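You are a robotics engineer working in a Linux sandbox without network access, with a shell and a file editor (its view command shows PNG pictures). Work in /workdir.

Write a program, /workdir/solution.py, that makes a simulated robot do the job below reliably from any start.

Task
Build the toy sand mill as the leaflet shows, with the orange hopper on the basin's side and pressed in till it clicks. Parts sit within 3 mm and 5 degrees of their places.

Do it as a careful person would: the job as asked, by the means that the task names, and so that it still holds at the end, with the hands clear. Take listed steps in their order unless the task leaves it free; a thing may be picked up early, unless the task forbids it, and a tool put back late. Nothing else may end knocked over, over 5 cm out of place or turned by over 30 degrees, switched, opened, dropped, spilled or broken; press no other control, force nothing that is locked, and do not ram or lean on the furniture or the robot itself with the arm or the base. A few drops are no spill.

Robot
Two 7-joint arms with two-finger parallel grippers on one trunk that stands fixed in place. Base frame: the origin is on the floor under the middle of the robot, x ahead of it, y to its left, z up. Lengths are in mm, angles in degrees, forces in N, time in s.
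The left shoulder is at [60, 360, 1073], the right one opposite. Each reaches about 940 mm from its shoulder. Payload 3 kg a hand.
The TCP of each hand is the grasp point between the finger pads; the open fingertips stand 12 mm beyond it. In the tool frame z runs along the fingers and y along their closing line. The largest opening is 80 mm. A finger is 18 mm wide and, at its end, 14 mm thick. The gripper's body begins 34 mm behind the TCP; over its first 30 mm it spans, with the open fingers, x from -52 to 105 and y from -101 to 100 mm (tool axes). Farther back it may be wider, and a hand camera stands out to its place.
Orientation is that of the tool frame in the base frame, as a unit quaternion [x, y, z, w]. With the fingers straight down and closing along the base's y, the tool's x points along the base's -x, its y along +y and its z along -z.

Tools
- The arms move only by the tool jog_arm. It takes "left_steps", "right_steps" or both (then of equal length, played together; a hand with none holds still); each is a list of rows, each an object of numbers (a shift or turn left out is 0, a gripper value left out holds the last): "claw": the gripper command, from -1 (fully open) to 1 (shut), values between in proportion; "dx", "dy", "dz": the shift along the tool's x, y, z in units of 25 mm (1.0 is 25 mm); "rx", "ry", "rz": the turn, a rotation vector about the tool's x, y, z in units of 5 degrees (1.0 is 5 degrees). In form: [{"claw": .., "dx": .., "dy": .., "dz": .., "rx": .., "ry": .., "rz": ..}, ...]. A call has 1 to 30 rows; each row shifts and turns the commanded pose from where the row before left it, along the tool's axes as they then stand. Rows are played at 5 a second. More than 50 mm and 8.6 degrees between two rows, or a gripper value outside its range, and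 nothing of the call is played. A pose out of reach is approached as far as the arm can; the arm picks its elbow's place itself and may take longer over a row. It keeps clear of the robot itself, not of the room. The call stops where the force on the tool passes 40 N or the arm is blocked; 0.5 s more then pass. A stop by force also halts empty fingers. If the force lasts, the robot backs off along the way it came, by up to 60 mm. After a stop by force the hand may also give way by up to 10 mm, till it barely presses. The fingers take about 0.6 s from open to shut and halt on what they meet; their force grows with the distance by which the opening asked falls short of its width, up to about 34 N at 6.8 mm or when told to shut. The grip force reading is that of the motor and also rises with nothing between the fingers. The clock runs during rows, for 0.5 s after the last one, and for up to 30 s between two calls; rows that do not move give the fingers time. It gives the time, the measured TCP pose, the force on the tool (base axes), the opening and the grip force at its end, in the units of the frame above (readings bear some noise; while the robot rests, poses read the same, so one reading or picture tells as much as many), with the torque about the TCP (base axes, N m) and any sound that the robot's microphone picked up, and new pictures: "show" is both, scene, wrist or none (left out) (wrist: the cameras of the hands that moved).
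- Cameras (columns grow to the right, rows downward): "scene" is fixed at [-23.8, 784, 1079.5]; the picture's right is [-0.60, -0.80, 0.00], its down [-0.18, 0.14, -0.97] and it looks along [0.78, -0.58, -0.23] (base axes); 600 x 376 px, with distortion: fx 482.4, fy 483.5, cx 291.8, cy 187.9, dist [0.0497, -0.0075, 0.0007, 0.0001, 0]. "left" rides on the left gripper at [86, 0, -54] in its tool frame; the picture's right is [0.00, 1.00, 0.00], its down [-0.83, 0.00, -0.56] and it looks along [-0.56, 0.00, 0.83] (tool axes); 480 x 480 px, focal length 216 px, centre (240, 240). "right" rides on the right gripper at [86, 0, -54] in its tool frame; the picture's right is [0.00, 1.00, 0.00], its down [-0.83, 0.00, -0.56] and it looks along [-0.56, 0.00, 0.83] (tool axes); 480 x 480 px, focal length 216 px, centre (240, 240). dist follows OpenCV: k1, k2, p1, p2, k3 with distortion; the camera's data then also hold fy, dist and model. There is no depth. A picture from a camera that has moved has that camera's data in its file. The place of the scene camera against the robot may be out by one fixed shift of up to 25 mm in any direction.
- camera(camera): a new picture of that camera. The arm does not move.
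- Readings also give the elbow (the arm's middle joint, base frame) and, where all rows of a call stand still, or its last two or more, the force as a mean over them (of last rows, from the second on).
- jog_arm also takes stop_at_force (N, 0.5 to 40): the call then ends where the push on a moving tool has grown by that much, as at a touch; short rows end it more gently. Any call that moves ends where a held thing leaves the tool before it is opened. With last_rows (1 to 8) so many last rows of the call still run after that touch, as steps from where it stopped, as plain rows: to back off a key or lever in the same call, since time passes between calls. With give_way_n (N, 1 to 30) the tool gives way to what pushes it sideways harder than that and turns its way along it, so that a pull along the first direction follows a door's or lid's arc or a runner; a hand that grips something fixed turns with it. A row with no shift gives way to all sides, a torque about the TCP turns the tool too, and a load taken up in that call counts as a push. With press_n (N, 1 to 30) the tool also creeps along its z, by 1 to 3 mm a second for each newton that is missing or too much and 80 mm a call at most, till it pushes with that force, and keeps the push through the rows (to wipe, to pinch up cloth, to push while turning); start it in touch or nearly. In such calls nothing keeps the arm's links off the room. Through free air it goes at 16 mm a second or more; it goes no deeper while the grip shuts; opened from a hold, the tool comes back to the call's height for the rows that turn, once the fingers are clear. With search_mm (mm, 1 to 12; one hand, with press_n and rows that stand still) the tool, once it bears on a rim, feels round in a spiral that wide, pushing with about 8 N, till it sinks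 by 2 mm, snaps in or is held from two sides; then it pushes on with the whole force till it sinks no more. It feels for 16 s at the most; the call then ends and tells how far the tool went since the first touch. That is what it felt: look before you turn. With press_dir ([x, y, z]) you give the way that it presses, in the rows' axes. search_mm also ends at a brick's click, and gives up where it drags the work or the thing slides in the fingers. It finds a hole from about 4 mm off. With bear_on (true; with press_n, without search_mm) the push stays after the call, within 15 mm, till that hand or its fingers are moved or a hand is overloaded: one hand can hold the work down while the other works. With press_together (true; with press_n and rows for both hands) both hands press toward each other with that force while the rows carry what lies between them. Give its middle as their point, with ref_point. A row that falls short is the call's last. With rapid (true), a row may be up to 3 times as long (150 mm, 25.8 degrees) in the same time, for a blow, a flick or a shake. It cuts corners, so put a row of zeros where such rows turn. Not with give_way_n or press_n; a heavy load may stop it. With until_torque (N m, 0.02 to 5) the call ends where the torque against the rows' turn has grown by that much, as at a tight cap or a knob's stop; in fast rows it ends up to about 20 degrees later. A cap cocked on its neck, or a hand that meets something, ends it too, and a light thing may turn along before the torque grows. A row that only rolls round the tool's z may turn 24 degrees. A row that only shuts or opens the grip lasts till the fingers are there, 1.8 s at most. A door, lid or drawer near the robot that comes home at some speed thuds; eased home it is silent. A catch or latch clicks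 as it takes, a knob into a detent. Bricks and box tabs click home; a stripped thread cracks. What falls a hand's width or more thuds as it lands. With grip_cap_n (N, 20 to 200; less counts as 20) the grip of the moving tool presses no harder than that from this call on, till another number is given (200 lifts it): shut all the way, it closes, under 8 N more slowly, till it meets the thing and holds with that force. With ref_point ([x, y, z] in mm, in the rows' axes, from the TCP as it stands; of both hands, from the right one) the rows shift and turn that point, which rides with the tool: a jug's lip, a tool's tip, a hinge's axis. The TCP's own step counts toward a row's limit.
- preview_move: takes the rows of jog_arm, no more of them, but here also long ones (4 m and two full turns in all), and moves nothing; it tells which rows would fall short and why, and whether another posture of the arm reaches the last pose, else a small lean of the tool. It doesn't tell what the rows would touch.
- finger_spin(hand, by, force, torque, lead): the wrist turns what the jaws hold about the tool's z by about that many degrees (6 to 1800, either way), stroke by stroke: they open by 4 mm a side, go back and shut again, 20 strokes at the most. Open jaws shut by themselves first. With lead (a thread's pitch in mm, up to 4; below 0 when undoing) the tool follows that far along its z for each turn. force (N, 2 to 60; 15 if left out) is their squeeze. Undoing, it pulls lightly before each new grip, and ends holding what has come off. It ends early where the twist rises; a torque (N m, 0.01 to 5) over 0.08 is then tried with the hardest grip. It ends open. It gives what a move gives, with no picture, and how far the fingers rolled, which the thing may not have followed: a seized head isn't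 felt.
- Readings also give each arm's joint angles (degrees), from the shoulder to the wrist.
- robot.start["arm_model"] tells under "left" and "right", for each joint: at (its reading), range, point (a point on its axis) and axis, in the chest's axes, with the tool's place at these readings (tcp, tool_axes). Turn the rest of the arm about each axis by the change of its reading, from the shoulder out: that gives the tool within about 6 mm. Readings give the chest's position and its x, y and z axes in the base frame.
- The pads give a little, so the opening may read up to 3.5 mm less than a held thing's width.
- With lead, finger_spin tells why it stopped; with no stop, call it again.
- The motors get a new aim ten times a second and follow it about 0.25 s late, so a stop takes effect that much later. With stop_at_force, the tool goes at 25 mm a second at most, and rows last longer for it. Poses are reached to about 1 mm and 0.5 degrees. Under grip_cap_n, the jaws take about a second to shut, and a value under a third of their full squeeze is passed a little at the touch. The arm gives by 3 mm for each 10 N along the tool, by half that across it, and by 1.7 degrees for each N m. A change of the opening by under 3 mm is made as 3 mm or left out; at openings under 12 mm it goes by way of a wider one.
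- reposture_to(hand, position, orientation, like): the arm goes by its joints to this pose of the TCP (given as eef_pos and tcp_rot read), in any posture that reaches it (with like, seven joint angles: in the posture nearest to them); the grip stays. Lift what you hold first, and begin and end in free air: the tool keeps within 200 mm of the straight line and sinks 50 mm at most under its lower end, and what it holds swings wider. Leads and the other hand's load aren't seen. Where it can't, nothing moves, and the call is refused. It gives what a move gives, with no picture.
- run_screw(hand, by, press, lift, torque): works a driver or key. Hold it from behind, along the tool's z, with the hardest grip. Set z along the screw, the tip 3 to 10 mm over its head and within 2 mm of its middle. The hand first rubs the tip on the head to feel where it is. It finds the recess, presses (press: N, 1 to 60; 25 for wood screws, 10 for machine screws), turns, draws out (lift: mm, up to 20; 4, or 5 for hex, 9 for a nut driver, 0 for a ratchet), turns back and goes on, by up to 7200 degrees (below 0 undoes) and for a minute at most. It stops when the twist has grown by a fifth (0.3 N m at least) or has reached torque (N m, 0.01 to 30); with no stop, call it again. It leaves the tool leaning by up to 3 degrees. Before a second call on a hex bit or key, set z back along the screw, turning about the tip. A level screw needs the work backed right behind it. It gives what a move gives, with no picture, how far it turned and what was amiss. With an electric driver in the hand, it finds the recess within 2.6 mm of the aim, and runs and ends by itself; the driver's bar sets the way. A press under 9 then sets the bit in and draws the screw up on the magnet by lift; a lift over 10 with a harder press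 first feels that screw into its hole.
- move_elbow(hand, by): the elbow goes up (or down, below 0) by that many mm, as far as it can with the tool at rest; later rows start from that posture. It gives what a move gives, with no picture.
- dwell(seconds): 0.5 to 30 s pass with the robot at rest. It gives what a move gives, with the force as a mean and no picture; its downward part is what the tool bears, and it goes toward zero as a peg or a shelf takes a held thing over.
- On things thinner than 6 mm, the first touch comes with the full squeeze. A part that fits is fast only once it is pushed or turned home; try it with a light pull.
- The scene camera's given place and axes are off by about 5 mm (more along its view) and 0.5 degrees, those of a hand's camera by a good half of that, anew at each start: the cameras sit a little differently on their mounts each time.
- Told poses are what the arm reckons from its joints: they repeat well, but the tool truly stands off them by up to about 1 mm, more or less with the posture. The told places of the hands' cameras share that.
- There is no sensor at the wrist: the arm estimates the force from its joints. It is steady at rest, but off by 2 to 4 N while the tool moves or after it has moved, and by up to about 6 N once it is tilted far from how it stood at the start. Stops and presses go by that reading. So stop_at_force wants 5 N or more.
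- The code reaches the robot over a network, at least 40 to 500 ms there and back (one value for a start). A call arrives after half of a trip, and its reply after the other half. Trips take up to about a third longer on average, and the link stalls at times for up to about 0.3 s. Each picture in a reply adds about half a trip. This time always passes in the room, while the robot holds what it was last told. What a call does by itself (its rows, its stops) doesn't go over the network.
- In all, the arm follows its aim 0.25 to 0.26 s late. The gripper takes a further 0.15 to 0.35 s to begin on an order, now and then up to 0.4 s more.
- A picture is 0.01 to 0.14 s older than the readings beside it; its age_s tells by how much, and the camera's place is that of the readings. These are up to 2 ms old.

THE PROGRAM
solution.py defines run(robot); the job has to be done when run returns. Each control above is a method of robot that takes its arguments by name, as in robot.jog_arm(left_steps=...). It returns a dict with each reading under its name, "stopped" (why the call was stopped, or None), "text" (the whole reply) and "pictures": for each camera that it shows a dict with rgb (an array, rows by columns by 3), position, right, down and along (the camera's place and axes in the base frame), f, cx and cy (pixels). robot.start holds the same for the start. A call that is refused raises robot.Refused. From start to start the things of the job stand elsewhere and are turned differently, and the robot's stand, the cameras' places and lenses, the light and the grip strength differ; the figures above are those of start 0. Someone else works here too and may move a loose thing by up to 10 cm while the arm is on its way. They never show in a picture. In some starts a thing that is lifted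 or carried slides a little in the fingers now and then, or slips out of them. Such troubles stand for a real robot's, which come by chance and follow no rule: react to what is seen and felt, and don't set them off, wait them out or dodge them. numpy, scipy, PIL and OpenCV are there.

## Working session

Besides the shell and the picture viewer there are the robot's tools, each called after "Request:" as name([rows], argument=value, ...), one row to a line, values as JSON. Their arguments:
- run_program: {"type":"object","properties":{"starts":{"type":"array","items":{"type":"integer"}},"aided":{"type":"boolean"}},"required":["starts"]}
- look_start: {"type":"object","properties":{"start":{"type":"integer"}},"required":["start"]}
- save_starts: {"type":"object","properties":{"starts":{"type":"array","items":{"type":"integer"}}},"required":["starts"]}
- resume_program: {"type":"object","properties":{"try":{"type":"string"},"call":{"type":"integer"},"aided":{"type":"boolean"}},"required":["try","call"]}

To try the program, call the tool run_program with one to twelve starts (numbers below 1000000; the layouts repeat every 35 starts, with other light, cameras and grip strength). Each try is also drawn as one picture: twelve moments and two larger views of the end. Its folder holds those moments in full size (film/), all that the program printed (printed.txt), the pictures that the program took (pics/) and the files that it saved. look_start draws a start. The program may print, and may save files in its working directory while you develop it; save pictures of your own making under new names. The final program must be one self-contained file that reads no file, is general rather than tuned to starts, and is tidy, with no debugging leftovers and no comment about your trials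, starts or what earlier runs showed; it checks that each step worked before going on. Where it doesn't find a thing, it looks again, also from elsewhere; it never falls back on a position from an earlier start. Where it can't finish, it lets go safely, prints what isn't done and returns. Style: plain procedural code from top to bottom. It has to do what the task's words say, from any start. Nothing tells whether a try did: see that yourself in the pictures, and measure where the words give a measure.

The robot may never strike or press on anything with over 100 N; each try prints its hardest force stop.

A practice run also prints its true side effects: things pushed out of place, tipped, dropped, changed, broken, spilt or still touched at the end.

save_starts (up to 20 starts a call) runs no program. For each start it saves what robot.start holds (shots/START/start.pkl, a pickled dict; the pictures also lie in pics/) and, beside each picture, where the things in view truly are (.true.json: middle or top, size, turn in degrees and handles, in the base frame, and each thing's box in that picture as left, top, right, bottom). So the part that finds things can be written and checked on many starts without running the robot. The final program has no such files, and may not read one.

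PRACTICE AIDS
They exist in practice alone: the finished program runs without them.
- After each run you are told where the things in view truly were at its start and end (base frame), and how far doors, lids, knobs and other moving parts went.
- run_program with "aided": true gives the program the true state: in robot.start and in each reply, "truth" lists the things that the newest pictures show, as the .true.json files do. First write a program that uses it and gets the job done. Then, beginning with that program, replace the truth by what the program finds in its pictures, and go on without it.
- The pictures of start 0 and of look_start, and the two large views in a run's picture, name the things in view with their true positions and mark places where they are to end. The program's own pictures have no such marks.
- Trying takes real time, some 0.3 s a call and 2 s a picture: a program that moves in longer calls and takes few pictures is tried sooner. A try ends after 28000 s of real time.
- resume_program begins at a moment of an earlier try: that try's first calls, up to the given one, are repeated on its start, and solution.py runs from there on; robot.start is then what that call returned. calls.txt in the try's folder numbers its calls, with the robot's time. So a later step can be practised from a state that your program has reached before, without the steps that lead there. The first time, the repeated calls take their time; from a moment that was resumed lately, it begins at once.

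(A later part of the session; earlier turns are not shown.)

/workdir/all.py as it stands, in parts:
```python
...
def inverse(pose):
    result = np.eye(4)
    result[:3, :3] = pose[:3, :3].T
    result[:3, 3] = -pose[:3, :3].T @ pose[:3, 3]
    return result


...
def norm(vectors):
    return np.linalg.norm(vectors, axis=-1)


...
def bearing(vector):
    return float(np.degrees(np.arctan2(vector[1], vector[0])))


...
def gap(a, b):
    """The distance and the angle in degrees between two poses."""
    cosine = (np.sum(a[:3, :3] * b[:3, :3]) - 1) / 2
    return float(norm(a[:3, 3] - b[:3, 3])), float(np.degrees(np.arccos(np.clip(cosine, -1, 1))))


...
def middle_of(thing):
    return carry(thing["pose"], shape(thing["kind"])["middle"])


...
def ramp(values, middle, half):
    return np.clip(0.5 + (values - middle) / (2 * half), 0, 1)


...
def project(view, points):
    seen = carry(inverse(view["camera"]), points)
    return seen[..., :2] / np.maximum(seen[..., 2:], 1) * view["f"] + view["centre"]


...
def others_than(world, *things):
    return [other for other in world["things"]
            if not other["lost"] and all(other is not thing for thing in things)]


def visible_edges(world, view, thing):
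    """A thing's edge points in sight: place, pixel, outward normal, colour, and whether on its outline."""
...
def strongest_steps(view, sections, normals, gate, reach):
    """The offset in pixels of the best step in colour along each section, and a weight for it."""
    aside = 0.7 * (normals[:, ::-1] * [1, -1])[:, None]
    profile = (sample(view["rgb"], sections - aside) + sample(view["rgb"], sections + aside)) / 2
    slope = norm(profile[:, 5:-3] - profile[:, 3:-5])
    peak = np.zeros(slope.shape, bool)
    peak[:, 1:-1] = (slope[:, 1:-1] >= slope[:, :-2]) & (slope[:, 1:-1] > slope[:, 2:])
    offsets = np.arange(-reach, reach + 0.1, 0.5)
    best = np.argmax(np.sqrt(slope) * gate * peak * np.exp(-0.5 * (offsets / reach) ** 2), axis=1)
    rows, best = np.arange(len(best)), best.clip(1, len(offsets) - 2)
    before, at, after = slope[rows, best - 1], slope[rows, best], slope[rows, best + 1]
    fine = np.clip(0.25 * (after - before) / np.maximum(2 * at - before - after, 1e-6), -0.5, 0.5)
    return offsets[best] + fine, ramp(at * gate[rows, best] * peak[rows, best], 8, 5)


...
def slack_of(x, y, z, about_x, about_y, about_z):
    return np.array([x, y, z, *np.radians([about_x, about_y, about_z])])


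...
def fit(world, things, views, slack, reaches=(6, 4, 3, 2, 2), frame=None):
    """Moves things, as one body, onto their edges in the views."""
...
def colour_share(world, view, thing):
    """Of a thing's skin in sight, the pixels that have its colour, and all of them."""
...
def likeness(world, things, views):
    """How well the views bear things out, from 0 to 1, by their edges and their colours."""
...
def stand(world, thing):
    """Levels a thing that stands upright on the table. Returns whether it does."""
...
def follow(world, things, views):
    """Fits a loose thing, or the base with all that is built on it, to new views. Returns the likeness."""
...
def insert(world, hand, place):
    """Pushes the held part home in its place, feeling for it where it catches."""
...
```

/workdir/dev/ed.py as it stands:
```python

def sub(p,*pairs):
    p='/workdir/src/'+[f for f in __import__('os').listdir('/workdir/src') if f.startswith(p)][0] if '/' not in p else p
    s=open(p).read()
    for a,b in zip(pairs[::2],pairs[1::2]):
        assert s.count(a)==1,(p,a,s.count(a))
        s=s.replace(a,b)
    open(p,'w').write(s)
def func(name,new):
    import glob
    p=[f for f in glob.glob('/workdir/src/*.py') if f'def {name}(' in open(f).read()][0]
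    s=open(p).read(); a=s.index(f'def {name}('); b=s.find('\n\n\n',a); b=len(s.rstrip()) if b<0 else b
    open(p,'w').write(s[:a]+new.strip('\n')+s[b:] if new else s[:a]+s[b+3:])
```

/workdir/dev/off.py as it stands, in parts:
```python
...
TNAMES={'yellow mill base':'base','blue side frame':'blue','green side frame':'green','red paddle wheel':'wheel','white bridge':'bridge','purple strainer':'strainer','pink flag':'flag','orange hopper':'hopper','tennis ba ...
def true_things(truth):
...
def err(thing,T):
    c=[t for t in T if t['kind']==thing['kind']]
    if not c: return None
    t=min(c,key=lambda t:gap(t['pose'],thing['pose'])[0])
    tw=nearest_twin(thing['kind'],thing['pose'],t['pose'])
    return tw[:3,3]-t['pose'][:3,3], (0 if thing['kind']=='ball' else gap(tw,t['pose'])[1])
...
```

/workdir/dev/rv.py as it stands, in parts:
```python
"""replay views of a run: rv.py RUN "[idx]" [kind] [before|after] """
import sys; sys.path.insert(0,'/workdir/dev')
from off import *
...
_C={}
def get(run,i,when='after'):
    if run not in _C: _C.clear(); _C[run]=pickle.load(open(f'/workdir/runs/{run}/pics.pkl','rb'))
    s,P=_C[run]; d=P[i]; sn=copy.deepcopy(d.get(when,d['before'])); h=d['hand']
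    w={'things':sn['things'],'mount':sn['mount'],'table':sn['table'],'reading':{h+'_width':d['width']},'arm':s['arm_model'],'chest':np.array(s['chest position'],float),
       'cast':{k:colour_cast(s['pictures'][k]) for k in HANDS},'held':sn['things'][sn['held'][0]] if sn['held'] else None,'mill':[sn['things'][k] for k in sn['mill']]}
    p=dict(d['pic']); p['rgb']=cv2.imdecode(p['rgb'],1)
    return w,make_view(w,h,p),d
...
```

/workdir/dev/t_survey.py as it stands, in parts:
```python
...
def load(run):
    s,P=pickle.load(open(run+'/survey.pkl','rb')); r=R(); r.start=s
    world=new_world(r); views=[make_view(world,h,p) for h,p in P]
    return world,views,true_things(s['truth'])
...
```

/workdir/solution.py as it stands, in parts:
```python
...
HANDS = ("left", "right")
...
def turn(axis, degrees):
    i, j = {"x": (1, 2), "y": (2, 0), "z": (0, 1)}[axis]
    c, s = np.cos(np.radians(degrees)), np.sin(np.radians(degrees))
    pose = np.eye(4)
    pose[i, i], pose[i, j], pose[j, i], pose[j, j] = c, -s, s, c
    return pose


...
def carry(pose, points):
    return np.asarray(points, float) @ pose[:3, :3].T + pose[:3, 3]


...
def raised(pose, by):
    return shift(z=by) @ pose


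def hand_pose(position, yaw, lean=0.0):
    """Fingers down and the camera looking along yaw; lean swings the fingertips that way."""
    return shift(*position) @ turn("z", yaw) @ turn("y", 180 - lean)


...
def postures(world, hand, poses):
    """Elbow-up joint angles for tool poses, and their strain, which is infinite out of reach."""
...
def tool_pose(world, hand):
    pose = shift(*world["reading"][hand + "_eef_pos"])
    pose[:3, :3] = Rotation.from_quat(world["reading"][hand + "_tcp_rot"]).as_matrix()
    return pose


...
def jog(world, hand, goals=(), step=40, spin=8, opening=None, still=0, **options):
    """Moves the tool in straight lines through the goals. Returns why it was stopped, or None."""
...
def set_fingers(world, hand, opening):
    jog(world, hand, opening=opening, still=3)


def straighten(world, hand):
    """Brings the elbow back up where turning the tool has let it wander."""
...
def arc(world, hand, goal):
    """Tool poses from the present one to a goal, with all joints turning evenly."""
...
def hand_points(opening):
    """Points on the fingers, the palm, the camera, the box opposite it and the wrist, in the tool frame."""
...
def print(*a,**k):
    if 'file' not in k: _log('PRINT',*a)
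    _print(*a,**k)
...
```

View /workdir/pics/m.png

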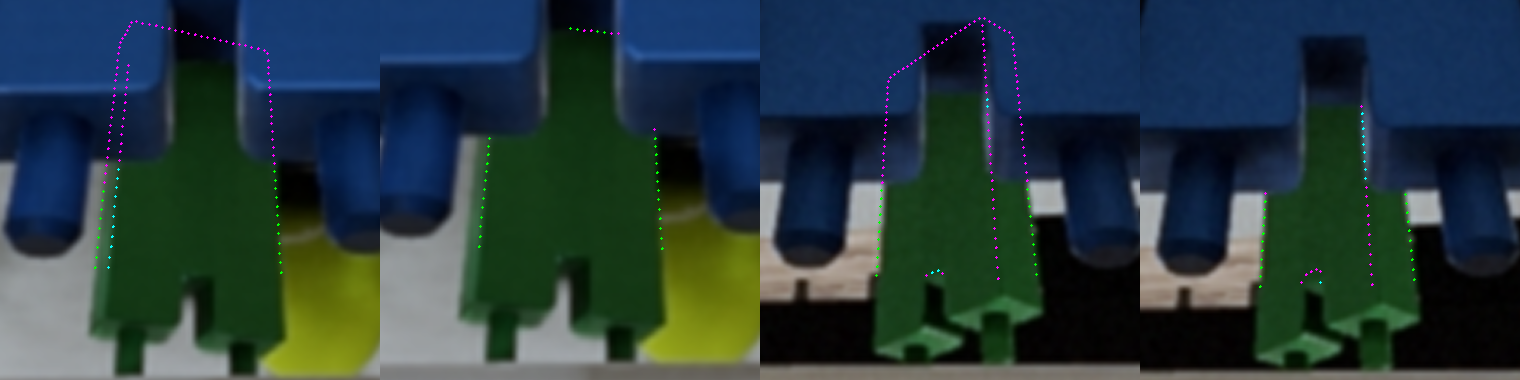

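```bash
cd /workdir && cat > dev/exp_probe.py <<'E'

def run(robot):
    world = {"robot": robot, "reading": robot.start, "arm": robot.start["arm_model"], "table": 747,
             "chest": np.array(robot.start["chest position"], float), "held": None, "busy": "right"}
    world["aim"] = {hand: tool_pose(world, hand) for hand in HANDS}
    def go(h,pose):
        q,s=postures(world,h,[pose])
        if not np.isfinite(s[0]): print('strain',q.round()); 
        jog(world,h,arc(world,h,pose)[1:],still=2); straighten(world,h)
    h='right'
    go('left',hand_pose([450,400,1100],0))
    go(h,hand_pose([620,-420,1050],0)); set_fingers(world,h,20)
    for yaw,lean,side,op in [(90,0,0,20),(90,20,0,20),(90,35,0,20),(90,45,0,20),(90,60,0,20),(90,75,0,20),(-90,-30,0,20),(-90,-45,0,20),(-90,-55,0,20),(-90,-65,0,20),(-90,-80,0,20),(0,0,15,20),(0,0,25,20),(0,0,40,20),(0,0,60,20)]:
        pose=hand_pose([620,-420,900],yaw,lean)@turn('x',-side)
        go(h,pose)
        low=900-carry(pose,hand_points(op))[:,2].min()
        jog(world,h,[raised(pose,747+low+6-900)],step=15,still=1)
        why=jog(world,h,[raised(pose,747-900)],step=1.0,stop_at_force=6)
        r=robot.dwell(seconds=0.5)
        print(yaw,lean,side,'model',round(low,1),'real',round(r[h+'_eef_pos'][2]-747,1),r[h+'_ft_force'][2],(pose[:3,:3].T@r[h+'_torque']).round(2),'' if why and 'force' in why else why,[k for k in world['reading'] if 'leant' in k])
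        jog(world,h,[pose],step=15)
    import pickle
    out=[]
    for yaw in (0,90):
        go(h,hand_pose([500,-150,1000],yaw))
        go('left',hand_pose([500,60,1090],-90,56))
        out.append((tool_pose(world,h),robot.camera(camera='left')['pictures']['left']))
    pickle.dump(out,open('side.pkl','wb'))
E
cat src/*.py dev/exp_probe.py > solution.py; python3 dev/rv.py 011_start9 "[54,55,56,57]" wheel
```

```text
(no output)
```

Request:
run_program(starts=[14], aided=true)

```text
start 14: the program ran to its end; ended at 242 s after 91 calls; force stops 0; side effects: none; picture: runs/012_start14/film.png
truly, at the start (base frame, mm): yellow mill base middle [715.0, 140.0, 759.0], turned -91.0 degrees; blue side frame middle [651.0, 327.0, 782.0], turned 112.0 degrees; blue side frame middle [888.0, 32.0, 782.0], turned 27.0 degrees; red paddle wheel middle [720.0, 551.0, 781.0], turned 121.0 degrees; green side frame middle [592.0, 172.0, 794.0], turned -43.0 degrees; green side frame middle [646.0, -49.0, 794.0], turned -100.0 degrees; red paddle wheel middle [558.0, -154.0, 781.0], turned 60.0 degrees; white bridge middle [539.0, 433.0, 773.0], turned 91.0 degrees; purple strainer middle [788.0, -150.0, 764.0], turned 25.0 degrees; pink flag middle [585.0, 98.0, 790.0], turned 125.0 degrees; orange hopper middle [682.0, -244.0, 774.0], turned 163.0 degrees; tennis ball middle [904.0, -163.0, 784.0], turned 89.0 degrees; black trinket dish middle [904.0, -163.0, 757.0], turned -91.0 degrees
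truly, at the end (base frame, mm): yellow mill base middle [715.0, 140.0, 759.0], turned -91.0 degrees; blue side frame middle [651.0, 327.0, 782.0], turned 112.0 degrees; blue side frame middle [888.0, 32.0, 782.0], turned 27.0 degrees; green side frame middle [592.0, 172.0, 794.0], turned -43.0 degrees; green side frame middle [646.0, -49.0, 794.0], turned -100.0 degrees; red paddle wheel middle [558.0, -154.0, 781.0], turned 60.0 degrees; white bridge middle [539.0, 433.0, 773.0], turned 91.0 degrees; purple strainer middle [788.0, -150.0, 764.0], turned 25.0 degrees; pink flag middle [585.0, 98.0, 790.0], turned 125.0 degrees; orange hopper middle [682.0, -244.0, 774.0], turned 163.0 degrees
90 0 0 model 12.0 real 12.7 0.7 [-0.14 -0.29  0.  ]  []
90 20 0 model 14.5 real 14.7 1.7 [-0.21  0.1   0.14]  []
90 35 0 model 33.5 real 15.3 3.2 [-0.19  0.39  0.21]  []
90 45 0 model 51.6 real 32.3 3.5 [-0.19  0.41  0.09]  []
90 60 0 model 75.7 real 60.7 3.4 [0.21 0.45 0.36]  []
90 75 0 model 94.6 real 87.4 5.8 [0.39 0.76 0.29]  []
-90 -30 0 model 15.1 real 15.4 4.0 [ 0.09 -0.17  0.2 ]  []
-90 -45 0 model 15.2 real 15.2 3.2 [ 0.1  -0.41  0.33]  []
-90 -55 0 model 23.1 real 17.3 3.8 [-0.06 -0.24  0.28]  []
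-90 -65 0 model 32.8 real 28.2 4.2 [-0.21 -0.41  0.29]  []
-90 -80 0 model 45.3 real 43.5 4.0 [-0.29 -0.39  0.31]  []
0 0 15 model 17.9 real 18.5 2.0 [0.03 0.18 0.21]  []
0 0 25 model 21.2 real 21.8 2.7 [0.12 0.07 0.34]  []
0 0 40 model 40.2 real 33.5 1.8 [ 0.28 -0.15  0.41]  []
0 0 60 model 72.2 real 65.9 4.6 [ 0.51 -0.16  0.26]  []
```

View /workdir/pics/m.png

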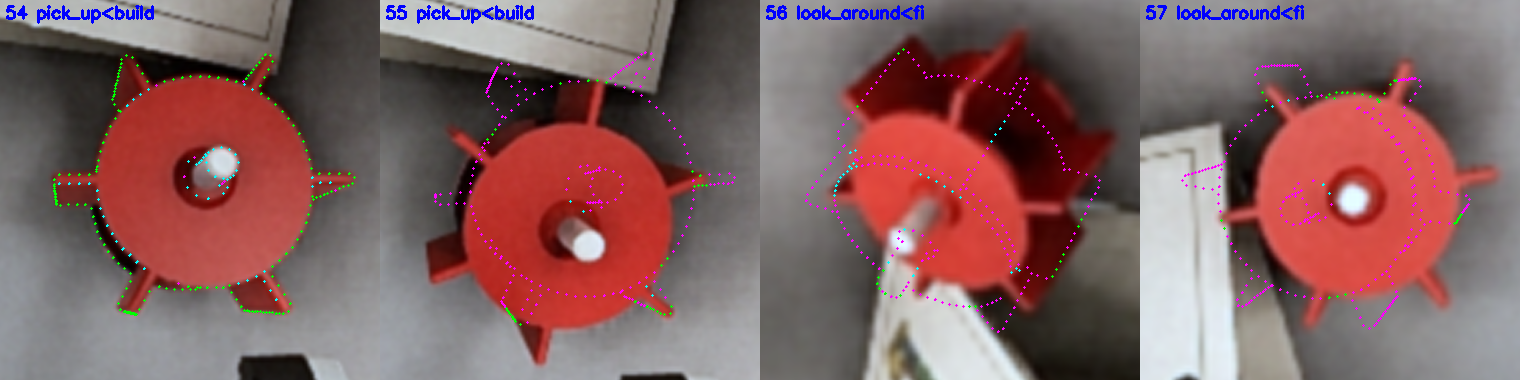

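```bash
cd /workdir && cat > dev/reg.py <<'E'
"""regression of single-view fits on logged pick_up pictures"""
import sys; sys.path.insert(0,'/workdir/dev')
from rv import *
import rv,collections
R=collections.defaultdict(list); S=[]
for run in sys.argv[1:]:
    run=run.split('/')[-1]; get(run,0); P=rv._C[run][1]; first=True
    for i,d in enumerate(P):
        if not d['who'].startswith('pick_up'): continue
        w,v,d=get(run,i,'before'); T=true_things(d['truth'])
        if first:
            first=False
            for t in w['things']:
                e=err(t,T)
                if e is not None and t['kind'] not in('leaflet',) and (3<norm(e[0])<60 or 4<e[1] and norm(e[0])<60): S.append(f"{run[-7:]} {t['kind']} {norm(e[0]):.0f}mm {e[1]:.0f}deg")
                if t['lost']: S.append(run[-7:]+' lost '+t['kind'])
        th=min(w['things'],key=lambda t:norm((t['pose']-v['tool'])[:2,3]))
        if not stand(w,th): continue
        c=[t for t in T if t['kind']==th['kind']]
        if not c: continue
        t=min(c,key=lambda t:gap(t['pose'],th['pose'])[0])
        if gap(t['pose'],th['pose'])[0]>10: continue
        second=P[i-1]['who'].startswith('pick_up')
        m=follow(w,[th],[v]); e=err(th,T)
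        R[th['kind'],second].append((norm(e[0][:2]),e[1],m))
for k in sorted(R):
    a=np.array(R[k]); print(k,len(a),'pos',a[:,0].mean().round(2),a[:,0].max().round(1),'ang',a[:,1].mean().round(2),a[:,1].max().round(1),'like',a[:,2].mean().round(2),np.sort(a[:,2])[:3].round(2))
print(S)
E
export OMP_NUM_THREADS=1 OPENBLAS_NUM_THREADS=1; python3 dev/reg.py runs/011_* runs/010_*; python3 - <<'E'
import sys; sys.path.insert(0,'/workdir/dev')
from ed import *
sub('20','ramp(at * gate[rows, best] * peak[rows, best], 8, 5)','ramp(at.clip(0, 28) * gate[rows, best] * peak[rows, best], 8, 5)')
E
python3 dev/reg.py runs/011_* runs/010_* | head -n -1
```

```text
('blue', False) 25 pos 0.8 2.0 ang 0.38 1.4 like 0.94 [0.84 0.89 0.89]
('blue', True) 27 pos 0.78 1.7 ang 0.38 1.1 like 0.85 [0.54 0.69 0.74]
('bridge', False) 12 pos 0.86 1.5 ang 0.23 0.5 like 0.95 [0.91 0.92 0.93]
('bridge', True) 12 pos 0.84 1.6 ang 0.26 0.5 like 0.88 [0.82 0.83 0.83]
('flag', False) 13 pos 0.82 1.6 ang 0.4 0.8 like 0.83 [0.56 0.57 0.63]
('flag', True) 13 pos 0.71 1.3 ang 4.58 11.8 like 0.81 [0.69 0.76 0.77]
('green', False) 28 pos 0.58 1.8 ang 0.31 0.7 like 0.94 [0.83 0.84 0.86]
('green', True) 28 pos 0.57 1.7 ang 0.35 1.5 like 0.83 [0.67 0.69 0.71]
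('hopper', False) 15 pos 0.67 1.9 ang 0.0 0.0 like 0.85 [0.64 0.73 0.75]
('hopper', True) 15 pos 0.67 2.2 ang 0.01 0.0 like 0.84 [0.58 0.68 0.75]
('strainer', False) 13 pos 0.84 1.9 ang 0.0 0.0 like 0.9 [0.69 0.8  0.83]
('strainer', True) 12 pos 0.78 1.9 ang 0.01 0.0 like 0.75 [0.51 0.65 0.66]
('wheel', False) 26 pos 0.68 2.1 ang 0.62 9.3 like 0.89 [0.33 0.83 0.86]
('wheel', True) 25 pos 0.62 1.3 ang 0.26 0.5 like 0.89 [0.72 0.81 0.82]
['start10 blue 3mm 0deg']
('blue', False) 25 pos 0.8 2.0 ang 0.38 1.4 like 0.94 [0.84 0.87 0.88]
('blue', True) 27 pos 0.78 1.7 ang 0.37 1.0 like 0.84 [0.53 0.67 0.72]
('bridge', False) 12 pos 0.86 1.5 ang 0.23 0.5 like 0.95 [0.91 0.92 0.93]
('bridge', True) 12 pos 0.84 1.6 ang 0.26 0.5 like 0.88 [0.82 0.83 0.83]
('flag', False) 13 pos 0.81 1.6 ang 0.54 2.5 like 0.82 [0.56 0.56 0.6 ]
('flag', True) 13 pos 0.71 1.3 ang 4.6 11.8 like 0.8 [0.67 0.76 0.77]
('green', False) 28 pos 0.58 1.8 ang 0.31 0.7 like 0.93 [0.82 0.83 0.83]
('green', True) 28 pos 0.57 1.7 ang 0.36 1.5 like 0.81 [0.63 0.68 0.69]
('hopper', False) 15 pos 0.67 1.8 ang 0.0 0.0 like 0.84 [0.64 0.71 0.71]
('hopper', True) 15 pos 0.67 2.2 ang 0.01 0.0 like 0.83 [0.58 0.63 0.72]
('strainer', False) 13 pos 0.83 1.9 ang 0.0 0.0 like 0.9 [0.69 0.77 0.83]
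('strainer', True) 12 pos 0.78 1.9 ang 0.01 0.0 like 0.75 [0.5  0.64 0.65]
('wheel', False) 26 pos 0.68 2.1 ang 0.62 9.3 like 0.88 [0.33 0.8  0.81]
('wheel', True) 25 pos 0.61 1.3 ang 0.26 0.5 like 0.89 [0.69 0.79 0.79]
```

```bash
cd /workdir && python3 - <<'E'
import sys; sys.path.insert(0,'/workdir/dev')
from ed import *
sub('20','at.clip(0, 28) * gate','at * gate')
E
cat > dev/reg2.py <<'E'
"""stats for review and measure_held on logged pictures"""
import sys; sys.path.insert(0,'/workdir/dev')
from rv import *
import rv,collections
R=collections.defaultdict(list); H=[]
for run in sys.argv[2:]:
    run=run.split('/')[-1]; get(run,0); P=rv._C[run][1]
    for i,d in enumerate(P):
        if not d['who'].startswith(('pick_up','line_up','set_down','insert')): continue
        w,v,d=get(run,i,'before'); T=true_things(d['truth'])
        th=w['held']
        if th:
            if not P[i-1]['before']['held']: ih=th['in_hand']
            th['pose']=v['tool']@ih; tr=[t for t in d['truth'] if TNAMES.get(t['name'])==th['kind']]
            tr=min(tr,key=lambda t:norm(t['centre']-middle_of(th)))
            p0=th['pose']; l0=likeness(w,[th],[v]); e0=norm(tr['centre']-middle_of(th)); pts=carry(inverse(p0),visible_edges(w,v,th)[0])
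            fit(w,[th],[v],slack_of(4,.4,4,1,3,1),(12,9,7,5,4,3,3,2),v['tool']@turn('y',bearing(ih[[2,0],2])))
            px=norm(project(v,carry(p0,pts))-project(v,carry(th['pose'],pts))).mean()
            H.append((run,i,d['who'][:6],th['kind'],l0,likeness(w,[th],[v]),e0,norm(tr['centre']-middle_of(th)),px,gap(p0,th['pose'])[1]))
            if H[-1][6]<H[-1][7]: th['pose']=p0
        if d['who'].startswith('insert'): continue
        for things in [w['mill']]+[[t] for t in others_than(w,th,*w['mill'])]:
            k=things[0]['kind']; e=err(things[0],T)
            if k=='leaflet' or e is None or norm(e[0])>3 or norm((things[0]['pose']-v['tool'])[:2,3])>260: continue
            c,p=sum(colour_share(w,v,t) for t in things)
            if p>300: R[k].append((likeness(w,things,[v]),c/p,p,int(run.split('start')[1]),i))
pickle.dump((R,H),open(sys.argv[1],'wb'))
E
export OMP_NUM_THREADS=1 OPENBLAS_NUM_THREADS=1; (python3 dev/reg2.py /tmp/a.pkl runs/011_start{3,5,6,8,9,10} & python3 dev/reg2.py /tmp/b.pkl runs/011_start{11,12} runs/010_*; wait); cat > dev/reg2s.py <<'E'
import pickle,numpy as np,collections
np.set_printoptions(suppress=True,linewidth=200)
R=collections.defaultdict(list);H=[]
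for f in 'ab':
    r,h=pickle.load(open(f'/tmp/{f}.pkl','rb')); H+=h
    for k in r: R[k]+=r[k]
for k in R:
    a=np.array(R[k]); a=a[np.argsort(a[:,0])]; print(k,len(a),np.percentile(a[:,0],[5,50]).round(2),a[:3].round(2).tolist())
for k in sorted({h[3] for h in H}):
    a=np.array([h[4:] for h in H if h[3]==k and h[6]<2.5]); print(k,len(a),'l0',np.percentile(a[:,0],[0,10,50]).round(2),'gain',np.percentile(a[:,1]-a[:,0],[50,90,100]).round(2),'e0',a[:,2].mean().round(2),'e1',a[:,3].mean().round(2),a[:,3].max().round(1),'px',np.percentile(a[:,4],[50,90,100]).round(1),'ang',np.percentile(a[:,5],[50,90,100]).round(1))
for h in H:
    if h[6]>=2.5 and h[2]!='insert': print(h[0][2:],*h[1:4],np.round(h[4:],2).tolist())
E
python3 dev/reg2s.py | head -45
```

```text
blue 79 [0.47 0.84] [[0.17, 0.97, 415.09, 1.0, 10.0], [0.25, 0.98, 940.25, 1.0, 11.0], [0.28, 0.95, 4405.4, 14.0, 14.0]]
wheel 118 [0.5 0.8] [[0.21, 0.91, 4536.79, 5.0, 9.0], [0.41, 0.99, 3319.79, 5.0, 16.0], [0.41, 0.83, 578.49, 5.0, 47.0]]
bridge 119 [0.53 0.82] [[0.41, 0.95, 3653.59, 9.0, 28.0], [0.44, 0.99, 847.25, 2.0, 23.0], [0.44, 0.79, 1620.57, 10.0, 15.0]]
flag 131 [0.43 0.8 ] [[0.13, 0.56, 1497.36, 6.0, 33.0], [0.16, 0.99, 563.95, 11.0, 45.0], [0.24, 0.64, 420.18, 6.0, 32.0]]
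base 514 [0.3  0.67] [[0.01, 0.85, 501.96, 12.0, 49.0], [0.05, 0.77, 335.47, 10.0, 59.0], [0.09, 0.9, 625.94, 5.0, 56.0]]
green 167 [0.4  0.85] [[0.16, 0.53, 310.58, 11.0, 15.0], [0.3, 0.6, 2318.92, 3.0, 16.0], [0.34, 0.6, 2297.54, 3.0, 14.0]]
hopper 109 [0.46 0.76] [[0.26, 0.97, 1445.5, 5.0, 50.0], [0.32, 0.93, 2116.06, 11.0, 21.0], [0.41, 0.8, 421.15, 1.0, 12.0]]
strainer 125 [0.44 0.79] [[0.19, 0.89, 822.32, 14.0, 74.0], [0.24, 0.95, 1402.49, 14.0, 58.0], [0.29, 0.92, 1092.17, 5.0, 65.0]]
ball 25 [0.23 0.56] [[0.18, 0.64, 1258.29, 0.0, 67.0], [0.23, 0.97, 4504.86, 1.0, 13.0], [0.23, 0.87, 693.66, 12.0, 27.0]]
blue 83 l0 [0.47 0.61 0.76] gain [0.01 0.12 0.25] e0 0.92 e1 1.02 3.2 px [0.5 1.4 1.9] ang [0.4 0.9 3.3]
bridge 31 l0 [0.73 0.76 0.83] gain [0.05 0.16 0.19] e0 0.97 e1 0.96 2.1 px [0.6 1.  1.2] ang [0.3 0.4 0.6]
flag 132 l0 [0.21 0.53 0.67] gain [0.02 0.1  0.18] e0 1.37 e1 2.12 10.5 px [ 1.   2.9 10.5] ang [1.1 3.5 8.4]
green 76 l0 [0.27 0.6  0.75] gain [0.01 0.13 0.36] e0 0.86 e1 0.8 1.7 px [0.4 2.  2.9] ang [0.4 0.8 2.5]
hopper 37 l0 [0.42 0.55 0.72] gain [0.04 0.24 0.5 ] e0 1.27 e1 1.6 5.0 px [1.1 1.4 2.5] ang [0.8 3.4 3.6]
strainer 32 l0 [0.5  0.57 0.8 ] gain [0.03 0.2  0.27] e0 0.83 e1 0.87 1.7 px [0.6 2.  2.3] ang [1.2 1.8 2.2]
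wheel 64 l0 [0.5  0.71 0.84] gain [0.01 0.07 0.36] e0 0.83 e1 0.83 2.0 px [0.3 0.6 1.6] ang [0.3 0.6 1.2]
1_start3 28 line_u wheel [0.18, 0.92, 3.0, 1.02, 4.65, 3.17]
1_start3 29 line_u wheel [0.19, 0.91, 2.77, 1.2, 4.42, 3.27]
1_start3 79 line_u flag [0.33, 0.45, 2.56, 1.95, 3.33, 3.87]
1_start3 88 line_u flag [0.63, 0.73, 3.2, 3.09, 0.7, 0.6]
1_start3 89 line_u flag [0.64, 0.72, 2.87, 2.92, 0.61, 0.68]
1_start3 109 line_u flag [0.73, 0.73, 2.65, 3.2, 0.29, 0.57]
1_start10 121 line_u flag [0.31, 0.67, 8.81, 4.31, 3.75, 2.07]
1_start10 122 line_u flag [0.33, 0.61, 8.52, 4.17, 3.77, 2.05]
1_start10 124 line_u flag [0.32, 0.65, 8.4, 4.52, 3.76, 2.46]
1_start10 125 line_u flag [0.33, 0.64, 8.37, 4.35, 3.69, 2.16]
1_start12 10 line_u blue [0.04, 0.32, 19.41, 18.8, 6.56, 3.11]
1_start12 11 line_u blue [0.03, 0.31, 19.0, 18.28, 6.94, 2.56]
1_start12 92 line_u flag [0.37, 0.71, 13.09, 7.45, 10.27, 6.12]
1_start12 93 line_u flag [0.33, 0.48, 13.02, 9.36, 7.39, 0.06]
0_start1 100 line_u flag [0.63, 0.74, 4.04, 0.93, 1.44, 1.93]
0_start1 101 line_u flag [0.66, 0.71, 4.38, 0.86, 1.37, 2.49]
0_start2 47 line_u wheel [0.12, 0.93, 3.61, 1.01, 5.02, 3.6]
0_start2 48 line_u wheel [0.15, 0.89, 2.77, 0.77, 4.75, 3.57]
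```

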